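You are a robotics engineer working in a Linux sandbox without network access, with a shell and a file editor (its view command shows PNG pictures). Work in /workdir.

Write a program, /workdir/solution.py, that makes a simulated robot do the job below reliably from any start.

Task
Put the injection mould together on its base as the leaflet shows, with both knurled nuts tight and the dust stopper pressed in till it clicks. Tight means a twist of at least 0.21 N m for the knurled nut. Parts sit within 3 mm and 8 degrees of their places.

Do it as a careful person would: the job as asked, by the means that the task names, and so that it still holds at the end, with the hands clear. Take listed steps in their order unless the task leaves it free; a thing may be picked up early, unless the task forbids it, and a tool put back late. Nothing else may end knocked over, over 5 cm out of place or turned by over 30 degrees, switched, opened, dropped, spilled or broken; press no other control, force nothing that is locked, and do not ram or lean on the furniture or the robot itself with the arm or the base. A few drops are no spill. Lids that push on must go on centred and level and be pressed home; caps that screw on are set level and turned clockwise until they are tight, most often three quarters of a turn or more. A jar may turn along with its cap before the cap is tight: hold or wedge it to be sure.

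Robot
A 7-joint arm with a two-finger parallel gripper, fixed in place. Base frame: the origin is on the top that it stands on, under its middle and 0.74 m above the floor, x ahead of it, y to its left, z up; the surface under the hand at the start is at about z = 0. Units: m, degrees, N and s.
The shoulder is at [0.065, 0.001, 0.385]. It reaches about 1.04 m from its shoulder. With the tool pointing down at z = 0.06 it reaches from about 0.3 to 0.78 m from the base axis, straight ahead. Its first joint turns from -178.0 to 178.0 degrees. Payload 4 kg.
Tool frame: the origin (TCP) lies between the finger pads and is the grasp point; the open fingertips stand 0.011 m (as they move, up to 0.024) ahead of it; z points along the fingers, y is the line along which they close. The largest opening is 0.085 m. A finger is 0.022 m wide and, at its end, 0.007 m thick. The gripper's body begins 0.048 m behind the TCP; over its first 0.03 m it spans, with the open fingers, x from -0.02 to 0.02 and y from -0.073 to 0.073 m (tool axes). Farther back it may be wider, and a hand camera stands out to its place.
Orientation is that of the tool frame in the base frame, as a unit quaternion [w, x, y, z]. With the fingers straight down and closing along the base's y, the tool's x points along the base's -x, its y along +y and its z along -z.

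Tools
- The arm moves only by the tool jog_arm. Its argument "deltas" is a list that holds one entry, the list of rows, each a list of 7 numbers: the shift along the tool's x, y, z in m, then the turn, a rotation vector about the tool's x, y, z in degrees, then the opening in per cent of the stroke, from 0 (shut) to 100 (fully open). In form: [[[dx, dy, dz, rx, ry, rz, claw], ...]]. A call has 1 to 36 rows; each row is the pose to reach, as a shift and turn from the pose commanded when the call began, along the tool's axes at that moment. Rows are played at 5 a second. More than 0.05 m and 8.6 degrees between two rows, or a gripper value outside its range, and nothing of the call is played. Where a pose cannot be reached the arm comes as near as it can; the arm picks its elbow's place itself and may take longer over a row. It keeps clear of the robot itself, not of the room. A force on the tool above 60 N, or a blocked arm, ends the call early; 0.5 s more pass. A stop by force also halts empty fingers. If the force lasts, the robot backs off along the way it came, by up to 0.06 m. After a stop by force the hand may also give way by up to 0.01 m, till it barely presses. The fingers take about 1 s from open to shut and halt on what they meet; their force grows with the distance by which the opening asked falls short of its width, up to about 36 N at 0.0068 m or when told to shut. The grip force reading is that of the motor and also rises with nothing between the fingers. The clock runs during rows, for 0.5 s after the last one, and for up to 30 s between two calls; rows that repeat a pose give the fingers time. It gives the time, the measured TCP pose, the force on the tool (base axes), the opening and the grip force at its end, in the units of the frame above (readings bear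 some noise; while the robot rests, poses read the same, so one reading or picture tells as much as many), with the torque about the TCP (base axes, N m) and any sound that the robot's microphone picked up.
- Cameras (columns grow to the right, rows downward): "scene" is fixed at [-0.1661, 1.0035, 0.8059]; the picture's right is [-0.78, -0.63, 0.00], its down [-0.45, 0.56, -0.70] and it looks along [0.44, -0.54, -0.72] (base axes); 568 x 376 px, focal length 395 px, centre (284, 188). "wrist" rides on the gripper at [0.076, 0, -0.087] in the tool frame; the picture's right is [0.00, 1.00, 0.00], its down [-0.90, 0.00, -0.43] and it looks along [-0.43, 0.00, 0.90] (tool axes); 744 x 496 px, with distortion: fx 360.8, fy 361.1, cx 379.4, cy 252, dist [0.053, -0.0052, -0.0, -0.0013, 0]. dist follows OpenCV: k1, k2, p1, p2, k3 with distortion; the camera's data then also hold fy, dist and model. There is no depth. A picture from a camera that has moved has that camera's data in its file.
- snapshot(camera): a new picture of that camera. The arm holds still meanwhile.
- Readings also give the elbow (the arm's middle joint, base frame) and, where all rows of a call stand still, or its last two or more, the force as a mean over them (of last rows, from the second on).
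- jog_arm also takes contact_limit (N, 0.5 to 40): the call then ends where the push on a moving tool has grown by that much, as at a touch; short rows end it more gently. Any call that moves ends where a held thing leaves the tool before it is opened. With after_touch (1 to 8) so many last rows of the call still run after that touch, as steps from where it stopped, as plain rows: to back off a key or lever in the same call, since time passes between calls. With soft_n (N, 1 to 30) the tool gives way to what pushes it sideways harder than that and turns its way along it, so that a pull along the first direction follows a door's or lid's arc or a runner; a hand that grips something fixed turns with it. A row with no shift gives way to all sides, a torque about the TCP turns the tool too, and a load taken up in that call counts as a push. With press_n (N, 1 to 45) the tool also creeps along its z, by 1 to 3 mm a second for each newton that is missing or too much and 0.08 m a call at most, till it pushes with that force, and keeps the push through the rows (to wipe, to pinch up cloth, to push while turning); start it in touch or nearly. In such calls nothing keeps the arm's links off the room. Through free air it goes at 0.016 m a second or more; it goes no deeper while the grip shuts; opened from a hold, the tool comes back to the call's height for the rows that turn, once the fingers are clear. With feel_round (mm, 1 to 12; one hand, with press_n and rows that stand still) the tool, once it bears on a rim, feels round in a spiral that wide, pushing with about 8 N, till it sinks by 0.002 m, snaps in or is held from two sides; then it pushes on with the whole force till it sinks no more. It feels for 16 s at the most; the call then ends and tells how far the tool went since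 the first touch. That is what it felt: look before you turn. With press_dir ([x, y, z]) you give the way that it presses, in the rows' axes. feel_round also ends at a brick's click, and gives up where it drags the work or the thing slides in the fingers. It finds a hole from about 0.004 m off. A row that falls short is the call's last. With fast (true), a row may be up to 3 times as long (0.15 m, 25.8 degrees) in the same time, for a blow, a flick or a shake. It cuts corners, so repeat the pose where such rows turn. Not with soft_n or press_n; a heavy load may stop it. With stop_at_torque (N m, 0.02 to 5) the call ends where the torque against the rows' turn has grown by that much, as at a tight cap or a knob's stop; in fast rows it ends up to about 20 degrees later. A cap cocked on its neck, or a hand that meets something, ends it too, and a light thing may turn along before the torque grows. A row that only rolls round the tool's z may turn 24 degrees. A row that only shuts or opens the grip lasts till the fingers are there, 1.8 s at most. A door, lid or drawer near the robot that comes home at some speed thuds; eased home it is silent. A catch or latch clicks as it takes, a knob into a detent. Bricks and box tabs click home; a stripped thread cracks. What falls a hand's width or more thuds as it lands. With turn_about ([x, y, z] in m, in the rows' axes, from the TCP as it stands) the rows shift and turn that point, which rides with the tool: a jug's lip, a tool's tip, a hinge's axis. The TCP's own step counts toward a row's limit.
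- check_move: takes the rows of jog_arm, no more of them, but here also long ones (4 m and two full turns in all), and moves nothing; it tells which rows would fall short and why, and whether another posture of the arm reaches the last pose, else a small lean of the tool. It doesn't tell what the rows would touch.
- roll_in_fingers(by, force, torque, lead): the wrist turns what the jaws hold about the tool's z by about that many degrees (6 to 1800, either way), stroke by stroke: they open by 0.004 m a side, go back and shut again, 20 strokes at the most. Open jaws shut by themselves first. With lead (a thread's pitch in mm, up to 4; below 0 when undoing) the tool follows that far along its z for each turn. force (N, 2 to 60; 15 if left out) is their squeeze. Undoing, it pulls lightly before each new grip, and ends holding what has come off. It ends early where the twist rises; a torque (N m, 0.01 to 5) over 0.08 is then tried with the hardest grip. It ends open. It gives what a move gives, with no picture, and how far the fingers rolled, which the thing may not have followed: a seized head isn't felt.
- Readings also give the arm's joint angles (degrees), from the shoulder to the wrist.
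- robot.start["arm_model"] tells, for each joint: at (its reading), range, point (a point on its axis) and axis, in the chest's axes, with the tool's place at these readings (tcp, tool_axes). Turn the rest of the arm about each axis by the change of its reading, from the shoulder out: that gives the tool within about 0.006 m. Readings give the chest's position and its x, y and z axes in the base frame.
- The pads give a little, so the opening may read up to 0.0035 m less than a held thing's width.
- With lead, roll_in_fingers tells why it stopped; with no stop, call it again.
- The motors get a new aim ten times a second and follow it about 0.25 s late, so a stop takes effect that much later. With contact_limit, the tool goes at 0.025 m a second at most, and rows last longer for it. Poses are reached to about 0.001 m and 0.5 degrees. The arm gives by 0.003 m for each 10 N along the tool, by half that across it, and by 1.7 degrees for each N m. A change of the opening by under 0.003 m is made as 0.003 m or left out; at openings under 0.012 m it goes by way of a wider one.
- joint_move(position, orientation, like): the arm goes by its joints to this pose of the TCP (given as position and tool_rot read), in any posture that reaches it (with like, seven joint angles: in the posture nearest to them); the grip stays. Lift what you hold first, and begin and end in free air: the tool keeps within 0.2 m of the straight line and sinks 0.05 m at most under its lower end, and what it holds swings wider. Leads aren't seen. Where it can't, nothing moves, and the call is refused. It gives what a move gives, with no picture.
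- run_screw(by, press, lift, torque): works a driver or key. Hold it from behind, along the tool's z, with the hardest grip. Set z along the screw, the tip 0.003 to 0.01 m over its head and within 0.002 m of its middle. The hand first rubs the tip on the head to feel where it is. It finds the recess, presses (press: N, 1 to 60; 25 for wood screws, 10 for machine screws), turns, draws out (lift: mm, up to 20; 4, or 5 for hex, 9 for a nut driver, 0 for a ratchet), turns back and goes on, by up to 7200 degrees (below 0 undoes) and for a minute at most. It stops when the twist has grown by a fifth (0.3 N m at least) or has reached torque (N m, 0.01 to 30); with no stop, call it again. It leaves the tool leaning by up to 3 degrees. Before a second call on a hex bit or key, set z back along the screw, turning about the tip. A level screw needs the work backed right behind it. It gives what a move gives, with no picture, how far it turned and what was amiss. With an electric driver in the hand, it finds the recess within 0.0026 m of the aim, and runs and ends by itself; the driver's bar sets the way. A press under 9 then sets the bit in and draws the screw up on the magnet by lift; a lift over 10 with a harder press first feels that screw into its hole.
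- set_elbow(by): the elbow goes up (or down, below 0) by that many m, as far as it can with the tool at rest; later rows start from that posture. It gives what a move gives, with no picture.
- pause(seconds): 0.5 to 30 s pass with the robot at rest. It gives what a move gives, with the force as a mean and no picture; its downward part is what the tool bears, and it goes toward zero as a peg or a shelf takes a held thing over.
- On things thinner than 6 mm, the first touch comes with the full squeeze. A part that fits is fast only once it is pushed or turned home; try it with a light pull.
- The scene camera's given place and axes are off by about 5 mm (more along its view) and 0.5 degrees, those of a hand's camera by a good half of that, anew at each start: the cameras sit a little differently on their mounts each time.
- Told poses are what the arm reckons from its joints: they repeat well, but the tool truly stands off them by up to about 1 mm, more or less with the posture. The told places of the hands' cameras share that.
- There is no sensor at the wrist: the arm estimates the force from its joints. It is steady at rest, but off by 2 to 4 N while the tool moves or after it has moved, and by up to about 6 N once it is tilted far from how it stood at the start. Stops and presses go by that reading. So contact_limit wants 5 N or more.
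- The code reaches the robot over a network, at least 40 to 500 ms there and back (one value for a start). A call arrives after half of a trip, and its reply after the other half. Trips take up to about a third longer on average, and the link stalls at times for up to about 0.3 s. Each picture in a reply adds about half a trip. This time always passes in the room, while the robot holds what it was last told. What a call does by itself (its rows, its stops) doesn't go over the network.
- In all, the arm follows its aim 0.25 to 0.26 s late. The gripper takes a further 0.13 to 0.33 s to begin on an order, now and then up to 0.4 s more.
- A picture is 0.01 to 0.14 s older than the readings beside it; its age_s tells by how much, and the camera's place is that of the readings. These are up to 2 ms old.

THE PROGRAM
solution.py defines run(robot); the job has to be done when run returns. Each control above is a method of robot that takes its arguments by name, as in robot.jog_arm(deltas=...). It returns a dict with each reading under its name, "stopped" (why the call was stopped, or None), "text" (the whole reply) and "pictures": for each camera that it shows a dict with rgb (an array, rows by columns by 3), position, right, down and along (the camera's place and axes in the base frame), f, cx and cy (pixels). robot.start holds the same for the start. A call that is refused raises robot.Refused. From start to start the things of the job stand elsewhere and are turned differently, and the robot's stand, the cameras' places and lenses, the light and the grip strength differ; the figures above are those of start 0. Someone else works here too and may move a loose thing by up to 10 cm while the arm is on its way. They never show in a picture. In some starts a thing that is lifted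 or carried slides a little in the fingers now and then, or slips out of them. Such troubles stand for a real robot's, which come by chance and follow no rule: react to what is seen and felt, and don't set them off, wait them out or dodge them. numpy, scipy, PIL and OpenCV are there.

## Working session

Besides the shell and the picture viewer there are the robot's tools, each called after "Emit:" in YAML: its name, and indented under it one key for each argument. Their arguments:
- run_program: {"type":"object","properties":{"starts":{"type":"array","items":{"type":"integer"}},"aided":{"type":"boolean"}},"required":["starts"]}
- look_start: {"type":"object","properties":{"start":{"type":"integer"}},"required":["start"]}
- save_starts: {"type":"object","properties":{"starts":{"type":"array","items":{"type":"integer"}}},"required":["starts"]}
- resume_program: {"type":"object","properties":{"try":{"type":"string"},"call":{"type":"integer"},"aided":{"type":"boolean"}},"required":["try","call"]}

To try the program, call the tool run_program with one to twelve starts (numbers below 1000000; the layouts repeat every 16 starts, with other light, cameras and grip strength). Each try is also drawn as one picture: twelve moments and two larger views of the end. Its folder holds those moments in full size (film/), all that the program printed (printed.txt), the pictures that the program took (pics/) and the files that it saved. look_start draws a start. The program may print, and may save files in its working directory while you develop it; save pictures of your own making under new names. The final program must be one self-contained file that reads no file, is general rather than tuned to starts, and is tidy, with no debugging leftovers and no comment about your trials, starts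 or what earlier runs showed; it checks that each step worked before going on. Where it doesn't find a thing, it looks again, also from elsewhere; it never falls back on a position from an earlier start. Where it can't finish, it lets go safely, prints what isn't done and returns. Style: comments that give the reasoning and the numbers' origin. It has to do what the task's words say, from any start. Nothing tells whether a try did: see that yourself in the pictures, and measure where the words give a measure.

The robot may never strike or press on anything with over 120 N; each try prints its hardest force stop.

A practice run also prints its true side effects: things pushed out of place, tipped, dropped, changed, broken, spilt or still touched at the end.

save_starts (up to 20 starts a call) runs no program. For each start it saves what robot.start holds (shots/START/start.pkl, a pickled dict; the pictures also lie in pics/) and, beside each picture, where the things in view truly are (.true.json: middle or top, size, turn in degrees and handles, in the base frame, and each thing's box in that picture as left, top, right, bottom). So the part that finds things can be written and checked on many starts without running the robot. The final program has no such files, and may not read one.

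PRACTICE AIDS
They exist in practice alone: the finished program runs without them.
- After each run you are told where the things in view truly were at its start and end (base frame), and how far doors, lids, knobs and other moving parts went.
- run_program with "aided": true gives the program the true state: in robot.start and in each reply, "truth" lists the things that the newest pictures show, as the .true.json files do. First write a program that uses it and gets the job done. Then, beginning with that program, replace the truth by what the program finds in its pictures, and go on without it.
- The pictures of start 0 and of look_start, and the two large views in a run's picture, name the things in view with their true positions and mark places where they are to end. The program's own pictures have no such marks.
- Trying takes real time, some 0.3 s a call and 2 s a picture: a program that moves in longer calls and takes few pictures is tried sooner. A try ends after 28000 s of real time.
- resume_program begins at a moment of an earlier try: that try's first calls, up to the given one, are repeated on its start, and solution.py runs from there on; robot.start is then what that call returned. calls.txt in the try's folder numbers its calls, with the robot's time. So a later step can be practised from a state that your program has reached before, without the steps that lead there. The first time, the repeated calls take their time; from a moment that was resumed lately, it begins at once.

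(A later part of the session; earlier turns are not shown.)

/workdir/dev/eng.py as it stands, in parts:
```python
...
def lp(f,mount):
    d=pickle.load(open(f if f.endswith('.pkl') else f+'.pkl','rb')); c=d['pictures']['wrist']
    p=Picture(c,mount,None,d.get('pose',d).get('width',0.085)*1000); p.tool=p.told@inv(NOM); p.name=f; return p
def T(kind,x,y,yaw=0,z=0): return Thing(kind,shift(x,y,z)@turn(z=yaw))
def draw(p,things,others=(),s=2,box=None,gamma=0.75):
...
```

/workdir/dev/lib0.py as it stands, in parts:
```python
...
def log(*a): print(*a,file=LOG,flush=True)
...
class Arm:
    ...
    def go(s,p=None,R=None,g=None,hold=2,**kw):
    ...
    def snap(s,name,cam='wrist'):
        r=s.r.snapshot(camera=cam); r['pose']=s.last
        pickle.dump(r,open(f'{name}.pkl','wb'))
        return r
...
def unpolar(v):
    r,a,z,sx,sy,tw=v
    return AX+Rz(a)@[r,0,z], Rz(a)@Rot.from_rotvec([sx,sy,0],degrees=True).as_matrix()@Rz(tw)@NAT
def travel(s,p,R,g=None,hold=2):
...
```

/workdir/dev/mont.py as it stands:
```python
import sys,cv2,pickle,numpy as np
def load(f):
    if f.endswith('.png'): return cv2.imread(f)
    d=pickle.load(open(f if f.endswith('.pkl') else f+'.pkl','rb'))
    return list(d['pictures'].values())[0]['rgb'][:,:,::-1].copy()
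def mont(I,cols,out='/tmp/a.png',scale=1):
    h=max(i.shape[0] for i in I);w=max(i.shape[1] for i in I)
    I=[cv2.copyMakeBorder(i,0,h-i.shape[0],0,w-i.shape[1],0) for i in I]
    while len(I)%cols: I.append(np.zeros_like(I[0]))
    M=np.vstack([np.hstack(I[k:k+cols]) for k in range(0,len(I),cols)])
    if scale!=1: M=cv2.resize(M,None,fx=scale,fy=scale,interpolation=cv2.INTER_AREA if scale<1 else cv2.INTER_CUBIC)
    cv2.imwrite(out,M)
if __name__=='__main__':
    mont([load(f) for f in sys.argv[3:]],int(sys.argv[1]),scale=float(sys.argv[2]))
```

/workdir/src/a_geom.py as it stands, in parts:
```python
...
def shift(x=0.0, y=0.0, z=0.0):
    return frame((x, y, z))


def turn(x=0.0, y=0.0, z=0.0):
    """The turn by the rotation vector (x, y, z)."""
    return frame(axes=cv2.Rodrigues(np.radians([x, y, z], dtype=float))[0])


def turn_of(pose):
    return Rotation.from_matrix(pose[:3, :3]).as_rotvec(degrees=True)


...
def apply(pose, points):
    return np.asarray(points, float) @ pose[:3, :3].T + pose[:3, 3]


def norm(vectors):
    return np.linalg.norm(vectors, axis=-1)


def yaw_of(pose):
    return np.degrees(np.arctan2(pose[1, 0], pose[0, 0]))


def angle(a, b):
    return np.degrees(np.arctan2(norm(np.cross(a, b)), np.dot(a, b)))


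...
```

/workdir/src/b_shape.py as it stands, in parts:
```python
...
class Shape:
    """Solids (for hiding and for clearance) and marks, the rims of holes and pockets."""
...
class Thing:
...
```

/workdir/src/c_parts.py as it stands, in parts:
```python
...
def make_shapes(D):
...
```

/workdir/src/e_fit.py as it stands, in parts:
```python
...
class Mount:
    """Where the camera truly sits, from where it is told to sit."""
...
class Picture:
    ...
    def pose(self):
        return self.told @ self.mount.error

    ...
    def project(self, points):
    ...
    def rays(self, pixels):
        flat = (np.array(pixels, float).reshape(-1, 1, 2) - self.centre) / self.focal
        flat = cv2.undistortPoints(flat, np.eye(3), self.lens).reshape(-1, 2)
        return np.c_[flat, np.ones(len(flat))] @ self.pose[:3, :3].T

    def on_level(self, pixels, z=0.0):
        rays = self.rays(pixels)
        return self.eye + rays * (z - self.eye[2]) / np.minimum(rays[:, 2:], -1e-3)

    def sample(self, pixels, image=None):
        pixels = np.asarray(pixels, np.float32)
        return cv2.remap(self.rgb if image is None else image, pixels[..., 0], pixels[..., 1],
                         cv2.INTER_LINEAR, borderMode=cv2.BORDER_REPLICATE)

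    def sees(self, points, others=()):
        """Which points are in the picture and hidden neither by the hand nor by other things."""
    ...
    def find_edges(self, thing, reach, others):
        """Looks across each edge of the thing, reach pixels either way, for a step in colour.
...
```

View /tmp/a.png

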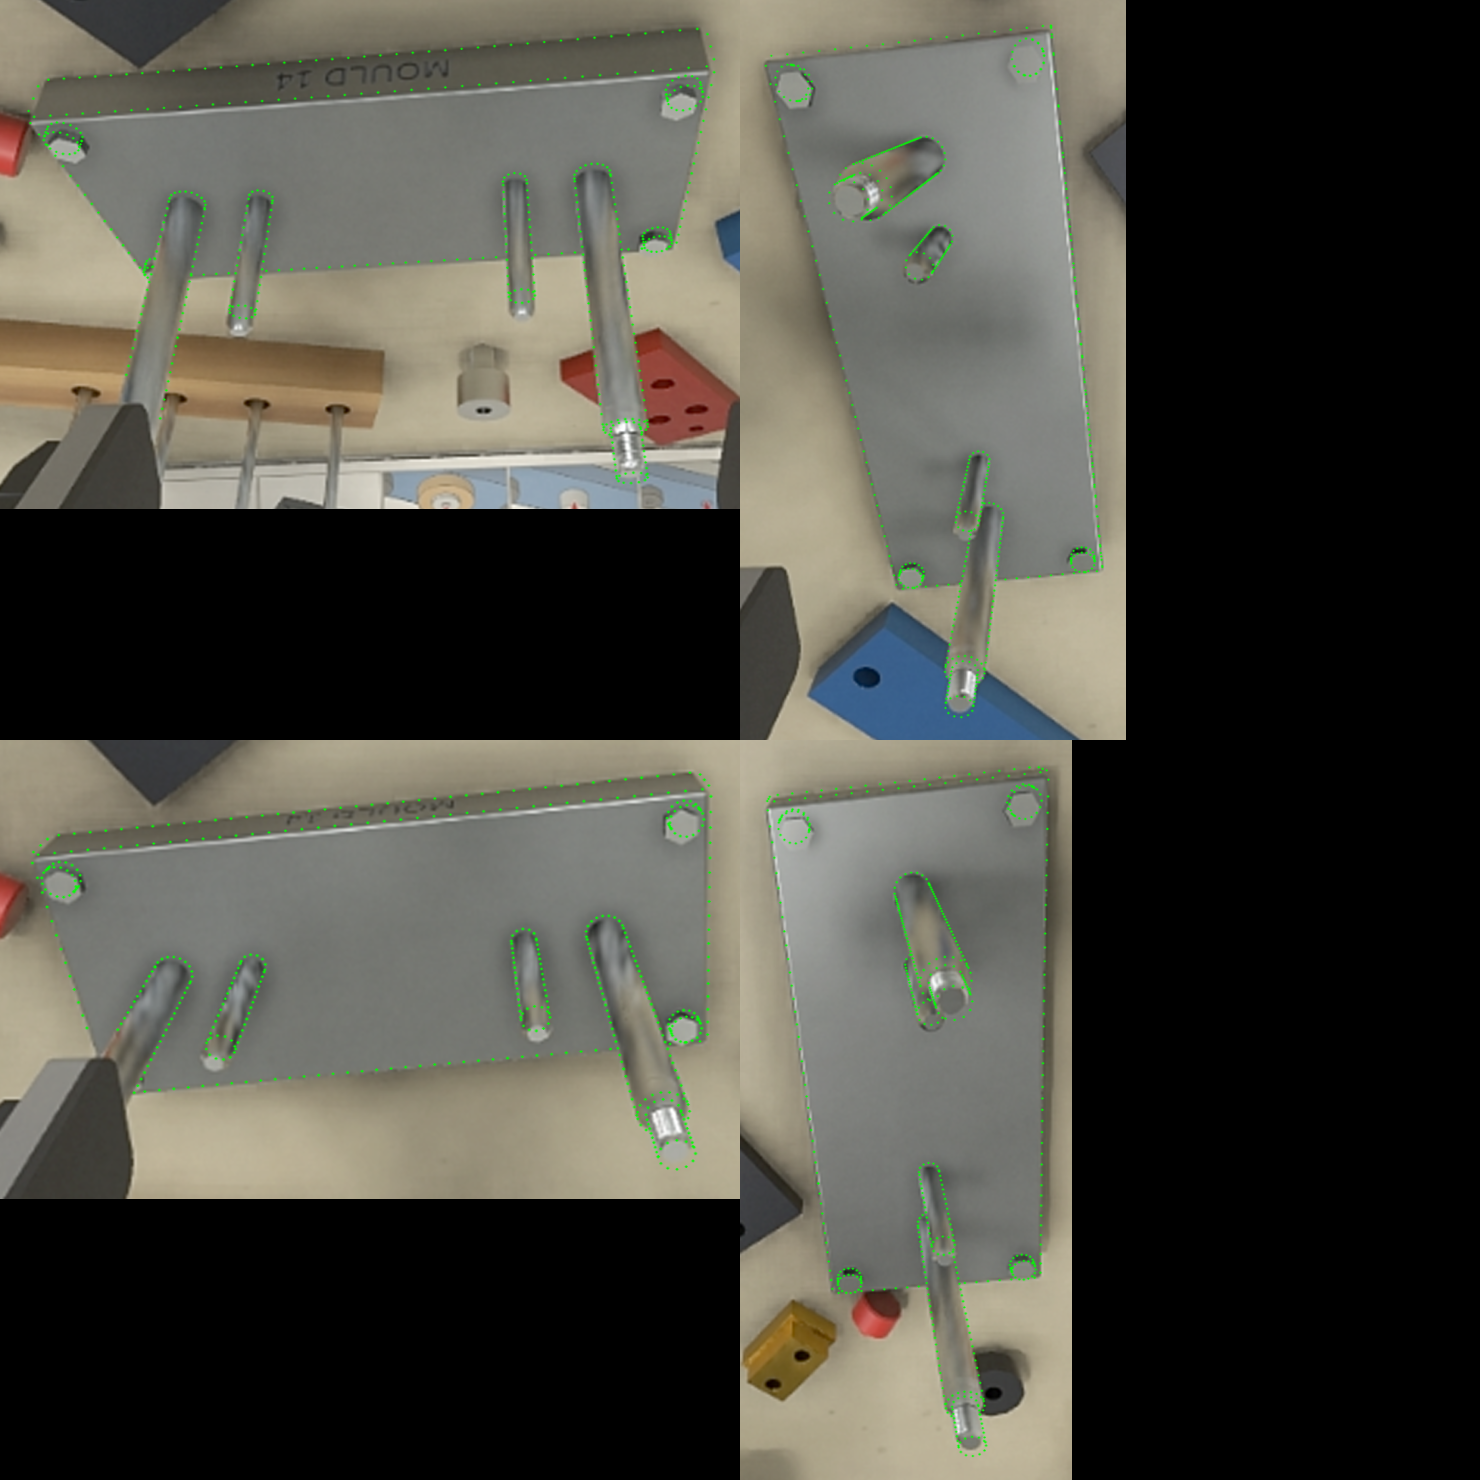

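```bash
cd /workdir/runs; cat > /tmp/c.py <<'E'
exec(open('/workdir/dev/eng.py').read())
import re
m=Mount(); m.error,TH=pickle.load(open('/workdir/dev/cal0.pkl','rb'))
P0={os.path.basename(f)[:-4]:lp(f,m) for f in glob.glob('004_start0/*.pkl') if 'scene' not in f and not os.path.basename(f).startswith('g')}
m9=Mount()
P9={os.path.basename(f)[:-4]:lp(f,m9) for f in glob.glob('006_start9/*.pkl') if 'hand' not in f}
th=[T('retainer',325,377,17),T('core',234,55,-75),T('cavity',160,293,-30)]
fit(th,[P9[k] for k in P9 if k[:4]=='base' or k[:3] in('ret','cav','cor')],(3,3,.3,.05,.05,2),reaches=(12,10,8,6,5,4,3,2,2,1.5),mount=m9)
print(m9.error[:3,3],turn_of(m9.error))
pickle.dump(m9.error,open('/workdir/dev/cal9.pkl','wb'))
src=open('/workdir/src/c_parts.py').read()
D={k:float(v) for k,v in re.findall(r"g\('(\w+)',([-\d.]+)\)",src)}
D.update(bh=18,ph=106,sh=120,gh=68,hh=23)
def score(kind,items):
    sh=make_shapes(D)[kind]; s=0
    for t,P in items:
        t.shape=sh
        for p in P:
            _,_,off,cl,w=p.find_edges(t,3,()); s+=(cl*w*(np.exp(-(off/0.7)**2)+0.5*np.exp(-(off/2)**2)-0.45)).sum()
    return s
def tune(kind,items,keys,n=3):
    for it in range(n):
        for t,P in items:
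            t.shape=make_shapes(D)[kind]; q=fit([t],P,(3,3,.2,.05,.05,2),reaches=(8,6,4,3,2,2) if it==0 else (3,2,2))
        for k in keys:
            c=D[k]; xs=c+np.arange(-4,5)*(0.5,0.2,0.1)[it]; r=[]
            for x in xs: D[k]=x; r.append(score(kind,items))
            D[k]=round(xs[np.argmax(r)],2)
    print(kind,{k:float(D[k]) for k in keys},[(t.pose[:3,3],round(yaw_of(t.pose),1)) for t,P in items],np.array(q),flush=True)
a=lambda *n:[P0[k] for k in n]; b=lambda *n:[P9[k] for k in n]
tune('base',[(T('base',234.85,424,90),a(*[f'base{k}' for k in range(8)]))],'bh bl bw px gx pd gd sd ph sh gh hh hx hy hd'.split())
tune('ejector',[(T('ejector',435,539,32.4),a('ej0','ej1'))],'e1 e2 ex epx epy'.split())
tune('retainer',[(T('retainer',128,391,121.7),a('ret0','ret1')),(T('retainer',325,377,17),b('ret0','ret1'))],'r1 r2'.split())
tune('core',[(T('core',117,577,-98),a('core0','core1'))],'c1 cx cl cw cz c2'.split())
tune('cavity',[(T('cavity',259,628,129),a('cav0','cav1'))],'v1 v2'.split())
tune('spacer',[(T('spacer',157,395,-90),b('sp0','sp1'))],'sp'.split())
tune('insert',[(T('insert',351,77,54),a('ins20','ins21','spring0')),(T('insert',501,145,-102),b('ins0','ins1'))],'il iw iz ih'.split())
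tune('nut',[(T('nut',259,252),a('nut0','nut1'))],'uo ui'.split())
tune('spring',[(T('spring',409,70),a('spring0','spring1')),(T('spring',700,218),b('spr0','spr1'))],'so si sl'.split())
tune('bush',[(T('bush',387,447),a('bush0','bush1','base7','base3')),(T('bush',533,451),b('bush0','bush1'))],'b1 b2 bz'.split())
tune('ring',[(T('ring',1,285),a('ring0','ring1'))],'gi'.split())
tune('stopper',[(T('stopper',605,441),b('bush0','bush1','rack0','rack1'))],'t2 th tz t1'.split())
D.update(kx2=60,kx3=112)
tune('rack',[(T('rack',594,382),b('bush0','bush1','rack0','rack1'))],'kh kl kw kx k1 k2 kx2 k3 kx3'.split())
tune('pin',[(T('pin',x,382,0,10),b('bush0','bush1','rack0','rack1')) for x in (484,524,564,604)],'nd nh nt'.split())
E
time python3 /tmp/c.py
```

```text
[ 0.95  1.64 -1.56] [ 0.16 -0.04  0.06]
base {'bh': 18.5, 'bl': 204.4, 'bw': 89.4, 'px': 70.0, 'gx': 44.1, 'pd': 11.9, 'gd': 7.5, 'sd': 5.7, 'ph': 107.0, 'sh': 120.1, 'gh': 69.0, 'hh': 20.0, 'hx': 93.2, 'hy': 35.9, 'hd': 10.7} [(array([234.9 , 424.05,   0.5 ]), np.float64(90.0))] [[   0.62 3324.3 ]]
ejector {'e1': 8.8, 'e2': 12.5, 'ex': 44.1, 'epx': 20.0, 'epy': 11.0} [(array([434.86, 539.18,  -0.22]), np.float64(32.4))] [[  0.87 402.6 ]]
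retainer {'r1': 8.8, 'r2': 7.1} [(array([128.16, 391.02,   0.1 ]), np.float64(121.7)), (array([325.44, 377.48,  -0.16]), np.float64(16.5))] [[  0.68 321.3 ]]
core {'c1': 12.6, 'cx': 70.0, 'cl': 26.8, 'cw': 40.7, 'cz': 6.8, 'c2': 3.8} [(array([116.79, 577.33,   0.2 ]), np.float64(-97.9))] [[  0.79 501.5 ]]
cavity {'v1': 12.5, 'v2': 12.5} [(array([258.76, 628.07,   0.12]), np.float64(129.2))] [[  0.9 288.7]]
spacer {'sp': 12.8} [(array([157.35, 395.06,  -0.33]), np.float64(-90.6))] [[  0.63 211.4 ]]
insert {'il': 20.6, 'iw': 35.0, 'iz': 11.2, 'ih': 7.2} [(array([351.27,  77.74,   0.01]), np.float64(53.6)), (array([501.96, 145.03,  -0.19]), np.float64(-102.1))] [[  0.59 310.5 ]]
nut {'uo': 29.4, 'ui': 8.5} [(array([258.81, 252.06,   0.28]), np.float64(-0.0))] [[  0.74 158.1 ]]
spring {'so': 16.0, 'si': 8.8, 'sl': 29.2} [(array([408.88,  70.46,   0.34]), np.float64(-0.0)), (array([700.67, 217.01,   0.08]), np.float64(-0.0))] [[  0.77 108.3 ]]
bush {'b1': 10.7, 'b2': 7.6, 'bz': 18.2} [(array([386.2 , 447.14,  -0.26]), np.float64(-0.0)), (array([532.99, 450.35,  -0.18]), np.float64(0.0))] [[  0.58 123.7 ]]
ring {'gi': 26.9} [(array([  1.06, 284.65,   0.56]), np.float64(-0.0))] [[  0.75 199.8 ]]
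stopper {'t2': 19.5, 'th': 19.5, 'tz': 6.7, 't1': 3.8} [(array([605.14, 440.51,   0.01]), np.float64(-0.0))] [[  0.64 181.5 ]]
rack {'kh': 24.0, 'kl': 259.7, 'kw': 44.0, 'kx': 0.0, 'k1': 12.8, 'k2': 12.6, 'kx2': 60.0, 'k3': 7.9, 'kx3': 111.8} [(array([594.32, 382.04,   0.12]), np.float64(0.0))] [[  0.69 832.2 ]]
pin {'nd': 6.0, 'nh': 73.2, 'nt': 3.9} [(array([484.25, 382.02,   9.93]), np.float64(0.0)), (array([524.19, 381.9 ,   9.86]), np.float64(0.0)), (array([564.47, 381.94,   9.98]), np.float64(0.0)), (array([604.55, 381.93,  10.07]), np.float64(-0.0))] [[  0.46 276.6 ]]
real	0m30.329s
user	0m30.764s
sys	0m0.228s
```

Emit:
save_starts:
  starts: [16,17,18,19,20,21,22,23,24,25,26,27,28,29,30,31,32,33,34,35]

```text
shots/16: start.pkl, pics/000_scene.true.json, pics/000_wrist.true.json
shots/17: start.pkl, pics/000_scene.true.json, pics/000_wrist.true.json
shots/18: start.pkl, pics/000_scene.true.json, pics/000_wrist.true.json
shots/19: start.pkl, pics/000_scene.true.json, pics/000_wrist.true.json
shots/20: start.pkl, pics/000_scene.true.json, pics/000_wrist.true.json
shots/21: start.pkl, pics/000_scene.true.json, pics/000_wrist.true.json
shots/22: start.pkl, pics/000_scene.true.json, pics/000_wrist.true.json
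shots/23: start.pkl, pics/000_scene.true.json, pics/000_wrist.true.json
shots/24: start.pkl, pics/000_scene.true.json, pics/000_wrist.true.json
shots/25: start.pkl, pics/000_scene.true.json, pics/000_wrist.true.json
shots/26: start.pkl, pics/000_scene.true.json, pics/000_wrist.true.json
shots/27: start.pkl, pics/000_scene.true.json, pics/000_wrist.true.json
shots/28: start.pkl, pics/000_scene.true.json, pics/000_wrist.true.json
shots/29: start.pkl, pics/000_scene.true.json, pics/000_wrist.true.json
shots/30: start.pkl, pics/000_scene.true.json, pics/000_wrist.true.json
shots/31: start.pkl, pics/000_scene.true.json, pics/000_wrist.true.json
shots/32: start.pkl, pics/000_scene.true.json, pics/000_wrist.true.json
shots/33: start.pkl, pics/000_scene.true.json, pics/000_wrist.true.json
shots/34: start.pkl, pics/000_scene.true.json, pics/000_wrist.true.json
shots/35: start.pkl, pics/000_scene.true.json, pics/000_wrist.true.json
```

```bash
cd /workdir; cat > /tmp/c.py <<'E'
exec(open('/workdir/dev/eng.py').read())
import json
N={'ejector plate':('ejector',[(0,0),(0,20),(0,-20),(35,18),(-35,-18)]),'retainer plate':('retainer',[(0,0),(0,20),(0,-20),(35,18),(-35,-18)]),'core plate':('core',[(48,0),(-48,0),(50,18),(-50,-18)]),'cavity plate':('cavity',[(35,0),(-35,0),(50,18),(-50,-18)]),'spacer block':('spacer',[(0,16),(0,-16)]),'core insert':('insert',[(0,0)]),'return spring':('spring',[(6,0),(-6,0),(0,6),(0,-6)]),'sprue bush':('bush',[(8,0),(-8,0),(0,8),(0,-8)]),'locating ring':('ring',[(20,0),(-20,0),(0,20),(0,-20)]),'knurled nut':('nut',[(9,0),(-9,0),(0,9)])}
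S={}; tabs=[]
for s in range(36):
    p=lp(f'shots/{s}/start.pkl',None)
    L=np.log(cv2.GaussianBlur(p.rgb,(0,0),0.8)+8); a=L[...,0]-L[...,1]; b=L[...,2]-L[...,1]
    ok=(b<-0.1)&(b>-0.45)&(a>-0.06)&(a<0.22)&(p.rgb[...,1]>60)
    ref=np.median(L[ok],0); tabs.append([ref[0]-ref[1],ref[2]-ref[1],np.exp(ref[1])-8,ok.mean()])
    F=np.dstack([a-ref[0]+ref[1],b-ref[2]+ref[1],L[...,1]-ref[1]])
    S.setdefault('table',[]).extend(F[ok][::500])
    for t in json.load(open(f'shots/{s}/pics/000_wrist.true.json'))['things']:
        if t['name'] in N and 'box' in t:
            k,pts=N[t['name']]; th=T(k,t['centre'][0]*1000,t['centre'][1]*1000,t['yaw'])
            q=fit([th],[p],(5,5,.1,.05,.05,1),reaches=(7,5,4,3,2))[0]
            if q[0]<0.45: continue
            P=apply(th.pose,[(x,y,th.shape.high[2]) for x,y in pts]); P=P[p.sees(P)]
            if len(P): S.setdefault(k,[]).extend(p.sample(p.project(P)[None],F)[0])
        if t['name']=='ejector pin' and 'box' in t:
            th=T('rack',t['centre'][0]*1000,t['centre'][1]*1000,t['yaw']); P=apply(th.pose,[(20,12,24),(20,-12,24)]); P=P[p.sees(P)]
            if len(P): S.setdefault('rack',[]).extend(p.sample(p.project(P)[None],F)[0])
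print(np.percentile(tabs,[0,50,100],axis=0))
for k,v in S.items():
    q=np.percentile(v,[1,10,50,90,99],axis=0); print(f'{k:9s}',len(v),'a',q[:,0],'b',q[:,1],'l',q[:,2])
E
python3 /tmp/c.py
```

```text
[[ -0.03  -0.23 123.08   0.29]
 [  0.07  -0.18 160.81   0.54]
 [  0.12  -0.11 181.39   0.76]]
table     14094 a [-0.11 -0.01 -0.    0.01  0.09] b [-0.1  -0.03  0.    0.03  0.11] l [-0.67 -0.26 -0.    0.15  0.25]
ejector   121 a [0.92 0.97 1.   1.03 1.05] b [-0.13 -0.11 -0.08 -0.03 -0.02] l [-1.35 -1.29 -1.12 -0.89 -0.64]
retainer  149 a [-0.13 -0.11 -0.09 -0.07 -0.05] b [0.2  0.21 0.23 0.25 0.26] l [-1.42 -1.37 -1.2  -0.84 -0.72]
core      60 a [-0.08 -0.07 -0.07 -0.02 -0.01] b [0.12 0.13 0.16 0.17 0.22] l [-0.13  0.02  0.38  0.52  0.58]
cavity    75 a [-0.68 -0.67 -0.65 -0.63 -0.54] b [0.55 0.59 0.65 0.67 0.68] l [-0.79 -0.75 -0.55 -0.06  0.01]
rack      218 a [0.03 0.15 0.18 0.24 0.27] b [-0.32 -0.26 -0.23 -0.15 -0.01] l [-0.73 -0.54 -0.32 -0.13 -0.01]
spacer    61 a [-0.1  -0.09 -0.08 -0.07 -0.06] b [0.13 0.15 0.16 0.19 0.2 ] l [-0.71 -0.4  -0.26  0.13  0.32]
insert    37 a [-0.03  0.16  0.19  0.2   0.21] b [-0.98 -0.93 -0.87 -0.76 -0.45] l [-0.6  -0.52 -0.36  0.14  0.36]
bush      72 a [-0.08 -0.07 -0.07 -0.05 -0.05] b [0.1  0.11 0.13 0.15 0.17] l [-0.4  -0.36 -0.1   0.25  0.44]
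ring      71 a [0.27 0.29 0.33 0.35 0.36] b [-0.76 -0.73 -0.68 -0.61 -0.56] l [-0.61 -0.53 -0.41 -0.07 -0.  ]
nut       3 a [-0.08 -0.08 -0.07 -0.06 -0.06] b [0.14 0.14 0.15 0.17 0.18] l [-1.3  -1.29 -1.29 -1.27 -1.27]
spring    144 a [0.03 0.08 0.09 0.11 0.12] b [-1.1  -0.99 -0.71 -0.53 -0.44] l [-0.18 -0.12 -0.01  0.13  0.19]
```

```bash
cd /workdir/runs; cat > /tmp/c.py <<'E'
exec(open('/workdir/dev/eng.py').read())
m=Mount(); m.error,TH=pickle.load(open('/workdir/dev/cal0.pkl','rb'))
m9=Mount(); m9.error=pickle.load(open('/workdir/dev/cal9.pkl','rb'))
S=[lp(f'005_start9/s{k}',m9) for k in range(10)]
def tri(*obs):
    A=np.zeros((3,3));b=np.zeros(3)
    for p,uv in obs:
        r=p.rays([uv])[0]; r/=norm(r); M=np.eye(3)-np.outer(r,r); A+=M; b+=M@p.eye
    return np.linalg.solve(A,b)
print('stand corner',tri((S[2],(302,339)),(S[3],(418,328))))
print('leaf BL',tri((S[6],(376,343)),(S[2],(159,75))),'BR',tri((S[7],(465,196)),(S[8],(241,205))))
L=[lp(f'003_start0/leaf{k}',m) for k in range(5)]
f=lambda u,v:(743-u,495-v)
print('TL',tri((L[1],f(147,102)),(L[3],f(147,102))) if 0 else '')
print('panel 3 top-left',tri((L[1],f(447,157)),(L[2],f(803-744,156))), 'panel 8 TL',tri((L[1],f(445,309)),(L[3],f(442,600-496))),'13 TL',tri((L[1],f(443,453)),(L[3],f(440,746-496))))
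print('BL',L[3].on_level([f(173,893-496)],2),'BR',L[4].on_level([f(1236-744,892-496)],2))
print(L[1].eye,L[1].rays([f(147,102)]),L[2].eye,L[2].rays([f(1248-744,98)]))
st=lp('004_start0/stand0',m)
I=[(255*(p.rgb[:,:,::-1]/255)**0.5).astype('u1') for p in (S[0],S[1],S[3],S[4])]
mont(I,2)
E
python3 /tmp/c.py
```

```text
stand corner [120.23 214.38  73.03]
leaf BL [150.96 498.42  -0.93] BR [568.02 501.14   8.58]
TL 
panel 3 top-left [655.35 453.11 237.94] panel 8 TL [608.   453.61 163.94] 13 TL [565.45 453.48  87.67]
BL [[522.52 624.27   2.  ]] BR [[521.69 201.2    2.  ]]
[454.8  501.95 315.48] [[ 1.04  0.58 -0.25]] [454.19 281.32 312.34] [[ 1.05 -0.38 -0.23]]
```

View /tmp/a.png

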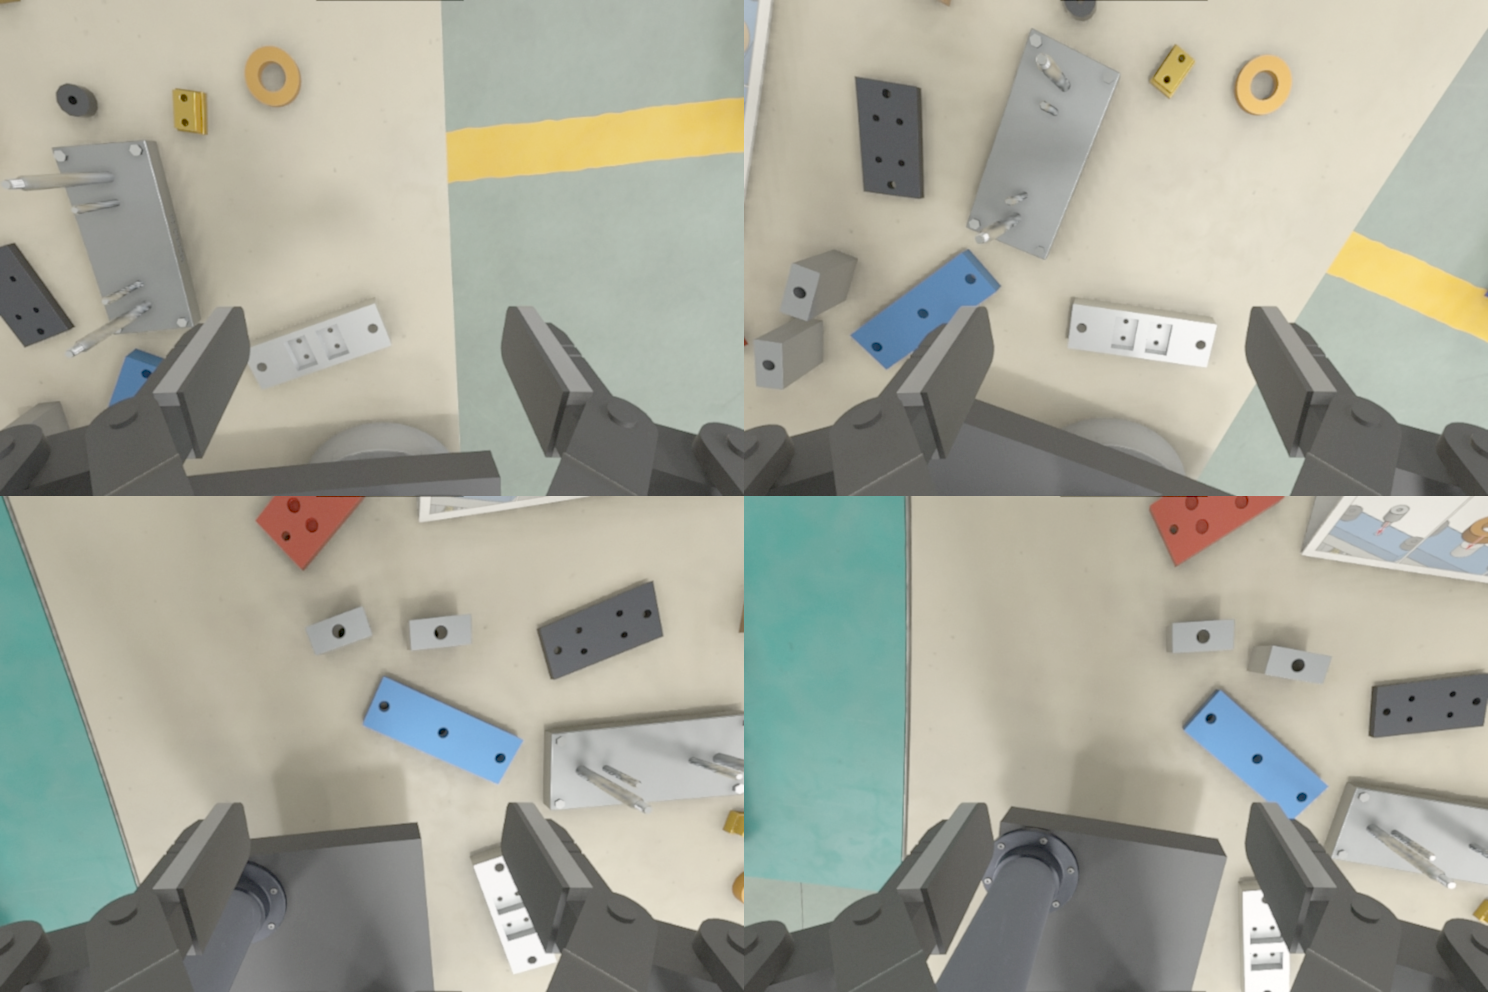

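```bash
cd /workdir/runs; cat > /tmp/c.py <<'E'
exec(open('/workdir/dev/eng.py').read())
m=Mount(); m.error,TH=pickle.load(open('/workdir/dev/cal0.pkl','rb'))
m9=Mount(); m9.error=pickle.load(open('/workdir/dev/cal9.pkl','rb'))
S=[lp(f'005_start9/s{k}',m9) for k in range(10)]
st=lp('004_start0/stand0',m)
L=[lp(f'003_start0/leaf{k}',m) for k in range(5)]
D=dict(x0=-60,x1=120,y0=-85,y1=215,z0=73,z1=100,fr=80,fx=50,fh=30,w=420,h=297)
def mk(kind):
    g=D
    if kind=='stand': return Shape([box(g['x1']-g['x0'],g['y1']-g['y0'],g['z0'],g['z1'],(g['x1']+g['x0'])/2,(g['y1']+g['y0'])/2),rod(2*g['fr'],0,g['z0'],g['fx']),rod(60,100,900,-20,170)])
    return Shape([box(g['w'],g['h'],-2,0,0,g['h']/2)])
SHAPES['stand']=mk('stand'); SHAPES['leaflet']=mk('l')
t=Thing('stand',np.eye(4)); P=S[:5]+[st]+[lp('004_start0/ring0',m),lp('004_start0/base0',m),lp('003_start0/v6',m)]
def score(t,P):
    t.shape=mk(t.kind); s=0
    for p in P:
        _,_,off,cl,w=p.find_edges(t,5,()); s+=(cl*(np.exp(-(off/1)**2)+0.5*np.exp(-(off/3)**2)-0.3)).sum()
    return s
for st_ in (2,1,.5):
    for k in 'x1 y1 y0 x0 z0 z1 fr fx'.split():
        xs=D[k]+np.arange(-5,6)*st_; r=[]
        for x in xs: D[k]=x; r.append(score(t,P))
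        D[k]=float(xs[np.argmax(r)])
t.shape=mk('stand')
l=Thing('leaflet',shift(520,412,2)@turn(z=-90)@turn(x=60))
for st_ in (2,1,.5):
    print(fit([l],L,(10,10,3,3,3,3),reaches=(15,10,8,6,4,3,2)))
    for k in 'wh':
        xs=D[k]+np.arange(-5,6)*st_; r=[]
        for x in xs: D[k]=x; r.append(score(l,L))
        D[k]=float(xs[np.argmax(r)])
    l.shape=mk('l')
print(D,l.pose,angle(l.pose[:3,2],UP))
b=T('bush',386.2,447.1); c=T('core',116.8,577.3,-97.9); i=T('insert',351.3,77.7,53.6)
mont([draw(st,[t],s=1,gamma=.5),draw(S[4],[t],s=1,gamma=.5),draw(L[0],[l],s=1),draw(lp('004_start0/core0',m),[c],s=3,box=744)],2)
# leaflet grid
U,V=np.meshgrid(np.arange(-215,215,.5),np.arange(305,-5,-.5)); im=L[0].sample(L[0].project(apply(l.pose,np.dstack([U,V,0*U]))))
cv2.imwrite('/tmp/b.png',im[:,:,::-1])
g=im.mean(2); from scipy.signal import find_peaks
print(U[0][find_peaks(-np.median(g[250:590],0),prominence=8)[0]],V[:,0][find_peaks(-np.median(g[:,250:600],1),prominence=8)[0]])
E
python3 /tmp/c.py
```

```text
[(np.float64(0.6559698273109692), np.float64(566.3))]
[(np.float64(0.6159243377545369), np.float64(573.9000000000001))]
[(np.float64(0.6314427260660727), np.float64(570.6))]
{'x0': -62.0, 'x1': 125.5, 'y0': -92.0, 'y1': 218.5, 'z0': 73.0, 'z1': 106.0, 'fr': 82.0, 'fx': 44.5, 'fh': 30, 'w': 420.0, 'h': 295.0} [[ -0.02   0.52  -0.85 516.7 ]
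 [ -1.     0.01   0.04 414.09]
 [  0.03   0.85   0.52   9.87]
 [  0.     0.     0.     1.  ]] 58.524071105883756
[-200.5 -194.5 -191.5 -188.5 -182.  -164.5 -156.5 -153.5 -145.5 -131.5 -118.5 -104.   -87.5  -71.5  -69.   -62.5  -54.   -37.5  -36.   -33.     2.5   18.5   42.    83.5   88.    98.5  102.   122.5
  137.   144.   179.5  186.   199.5] [290.  276.  268.  215.5 180.  164.  140.5 135.  127.  120.5  92.5  80.   35.    7.5  -1.5][ WARN:0@7.116] global loadsave.cpp:1063 imwrite_ Unsupported depth image for selected encoder is fallbacked to CV_8U.
```

View /tmp/a.png

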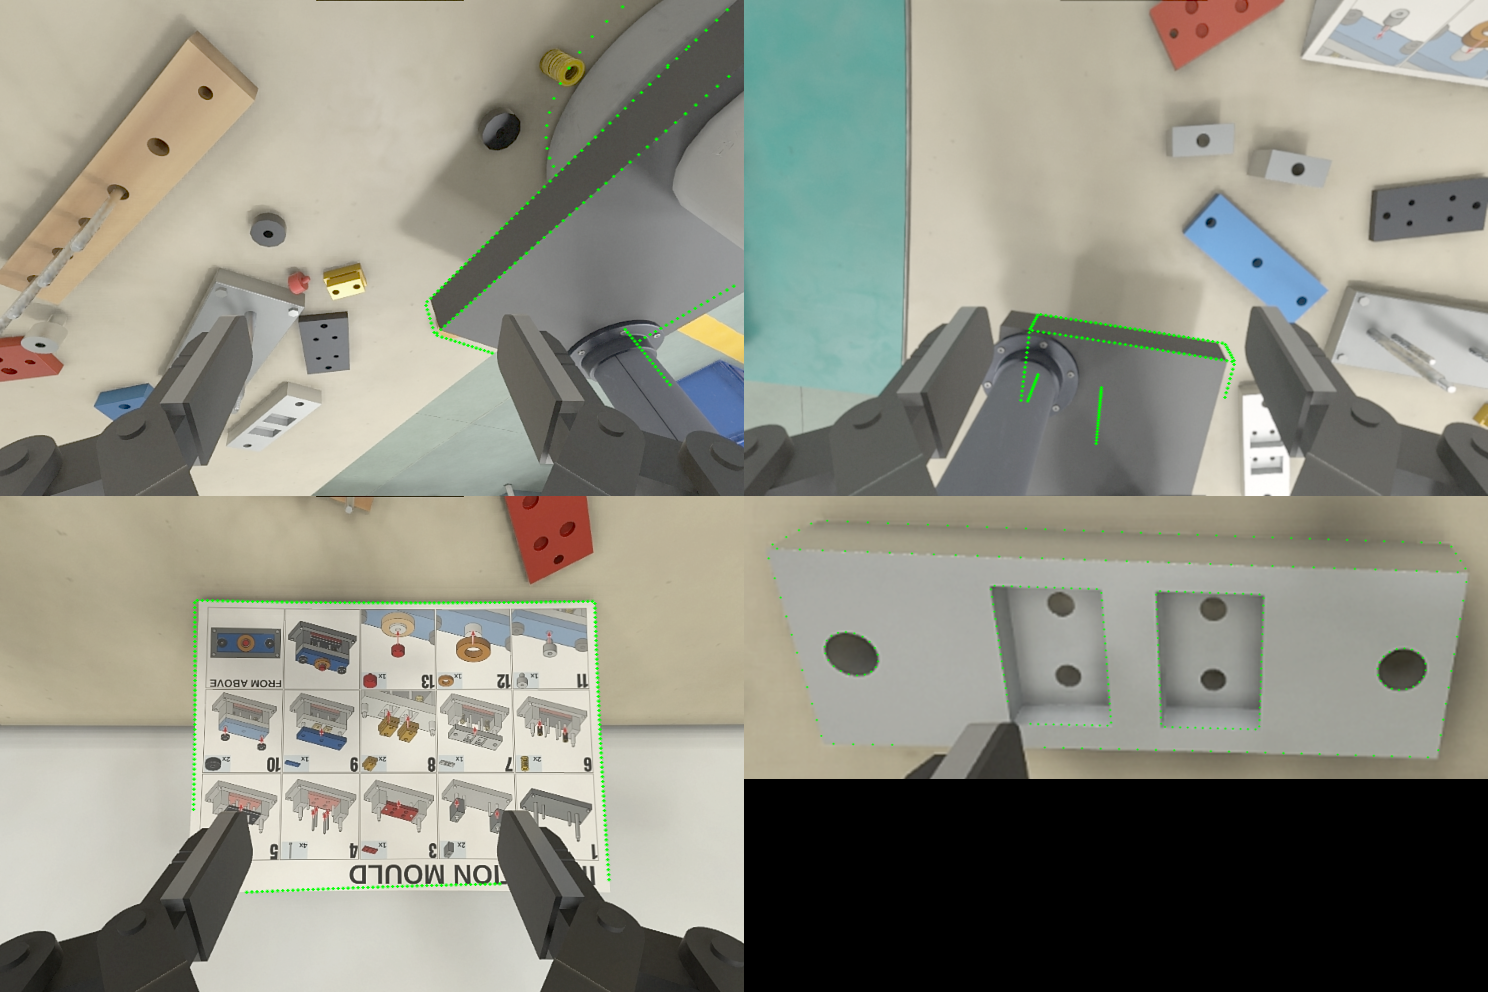

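```bash
cd /workdir/runs; cat > /tmp/c.py <<'E'
exec(open('/workdir/dev/eng.py').read())
m=Mount(); m.error,TH=pickle.load(open('/workdir/dev/cal0.pkl','rb'))
m9=Mount(); m9.error=pickle.load(open('/workdir/dev/cal9.pkl','rb'))
S=[lp(f'005_start9/s{k}',m9) for k in range(10)]
st=lp('004_start0/stand0',m)
for z in (73,): print(S[4].on_level([(266,311),(474,343)],z),S[0].on_level([(492,452)],z),st.on_level([(430,299)],z))
for z in (95,100,105): print(z,S[4].on_level([(257,326),(481,360),(288,376)],z),S[0].on_level([(499,478)],z),st.on_level([(438,331),(615,350)],z))
for z in (0,15,30): print(z,S[0].on_level([(312,457),(340,428),(378,420),(420,430),(445,450)],z)[:,:2].ravel(),st.on_level([(548,160),(590,75),(660,5)],z)[:,:2].ravel())
print('nut',st.on_level([(503,130)],16),'spring',st.on_level([(571,72)],29))
I=[]
for s in (3,6,8,12):
    d=pickle.load(open(f'/workdir/shots/{s}/start.pkl','rb')); p=Picture(d['pictures']['scene'])
    SHAPES['stand']=Shape([box(210,305,73,103,15,62.5),rod(240,0,25),rod(60,103,900,-55,172)])
    im=draw(p,[Thing('stand',np.eye(4))],s=2.5,gamma=.5); u=(p.project(np.array([0,30,50.]))*2.5).astype(int); im=cv2.copyMakeBorder(im,300,300,300,300,0); I.append(im[u[1]+80:u[1]+520,u[0]+60:u[0]+540])
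mont(I,4)
E
python3 /tmp/c.py
```

```text
[[-88.74 216.9   73.  ]
 [119.31 217.41  73.  ]] [[ 121.73 -130.57   73.  ]] [[124.66 212.45  73.  ]]
95 [[-89.78 211.86  95.  ]
 [121.46 212.38  95.  ]
 [-56.18 164.63  95.  ]] [[ 111.36 -130.72   95.  ]] [[113.07 224.38  95.  ]
 [-78.89 173.76  95.  ]]
100 [[-88.4  214.66 100.  ]
 [119.37 215.17 100.  ]
 [-55.35 168.2  100.  ]] [[ 116.85 -129.23  100.  ]] [[118.8  219.56 100.  ]
 [-67.74 170.36 100.  ]]
105 [[-87.02 217.46 105.  ]
 [117.28 217.96 105.  ]
 [-54.53 171.77 105.  ]] [[ 122.34 -127.74  105.  ]] [[124.53 214.74 105.  ]
 [-56.58 166.97 105.  ]]
0 [ 63.2   87.93 104.13  45.52 111.36  -5.07  91.17 -58.39  57.38 -89.21] [ 74.79  77.81 104.4   15.73 101.   -35.73]
15 [ 77.56  83.12 116.96  42.31 123.92  -6.39 104.48 -57.7   71.96 -87.37] [ 88.09  76.48 116.06  17.82 112.85 -30.79]
30 [ 91.92  78.32 129.79  39.1  136.47  -7.7  117.79 -57.01  86.54 -85.52] [101.38  75.15 127.73  19.92 124.7  -25.86]
nut [[142.73  77.84  16.  ]] spring [[140.34  25.49  29.  ]]
```

View /tmp/a.png

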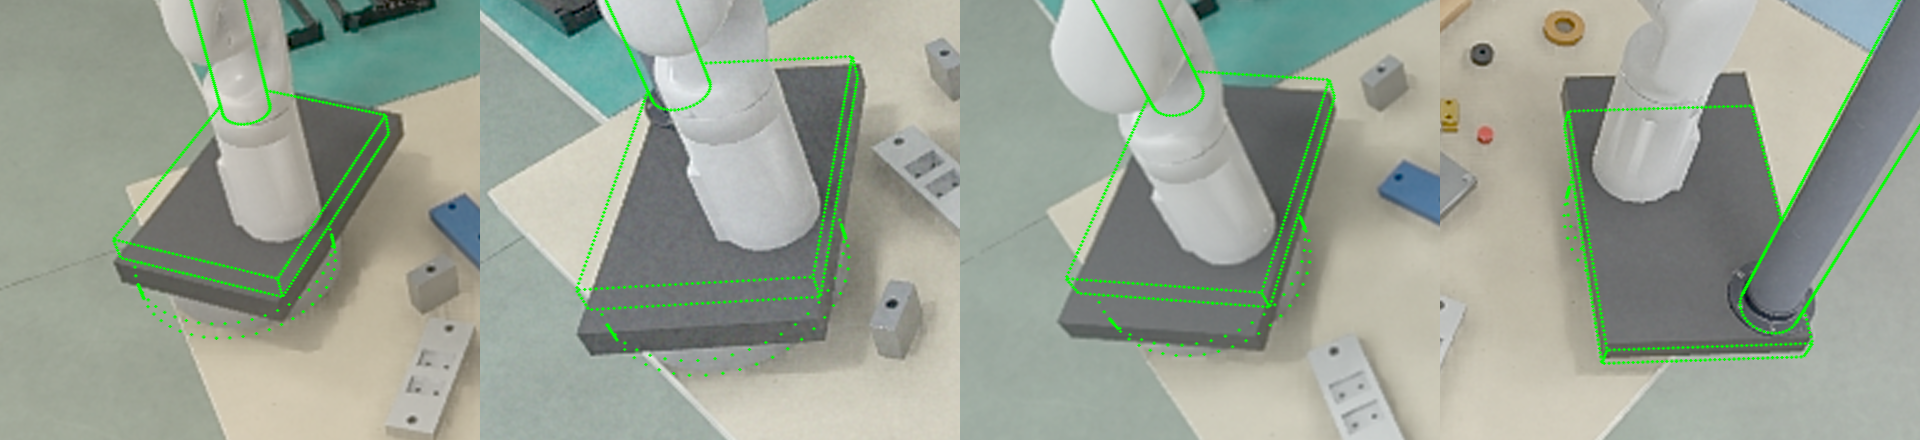

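```bash
cd /workdir && cat > dev/e3.py <<'E'
def run(robot):
    a=Arm(robot)
    c=robot.start['pictures']['scene']
    mid=c['position']-c['along']*c['position'][2]/c['along'][2]
    az=np.degrees(np.arctan2(mid[1],mid[0]-0.06)); log(mid,az)
    a.go([a.p[0],a.p[1],0.36])
    k=0
    for d in (-70,-35,0,35,70):
        A=np.clip(az+d,-100,100)
        a.travel(*unpolar([0.33,A,0.31,0,-10,0])); a.snap(f's{k}'); k+=1
    for d in (56,28,0,-28,-56):
        A=np.clip(az+d,-100,100)
        a.travel(*unpolar([0.56,A,0.34,0,-35,0])); a.snap(f's{k}'); k+=1
    pickle.dump(robot.start,open('start.pkl','wb'))
E
cat dev/lib0.py dev/e3.py > solution.py
```

```text
(no output)
```

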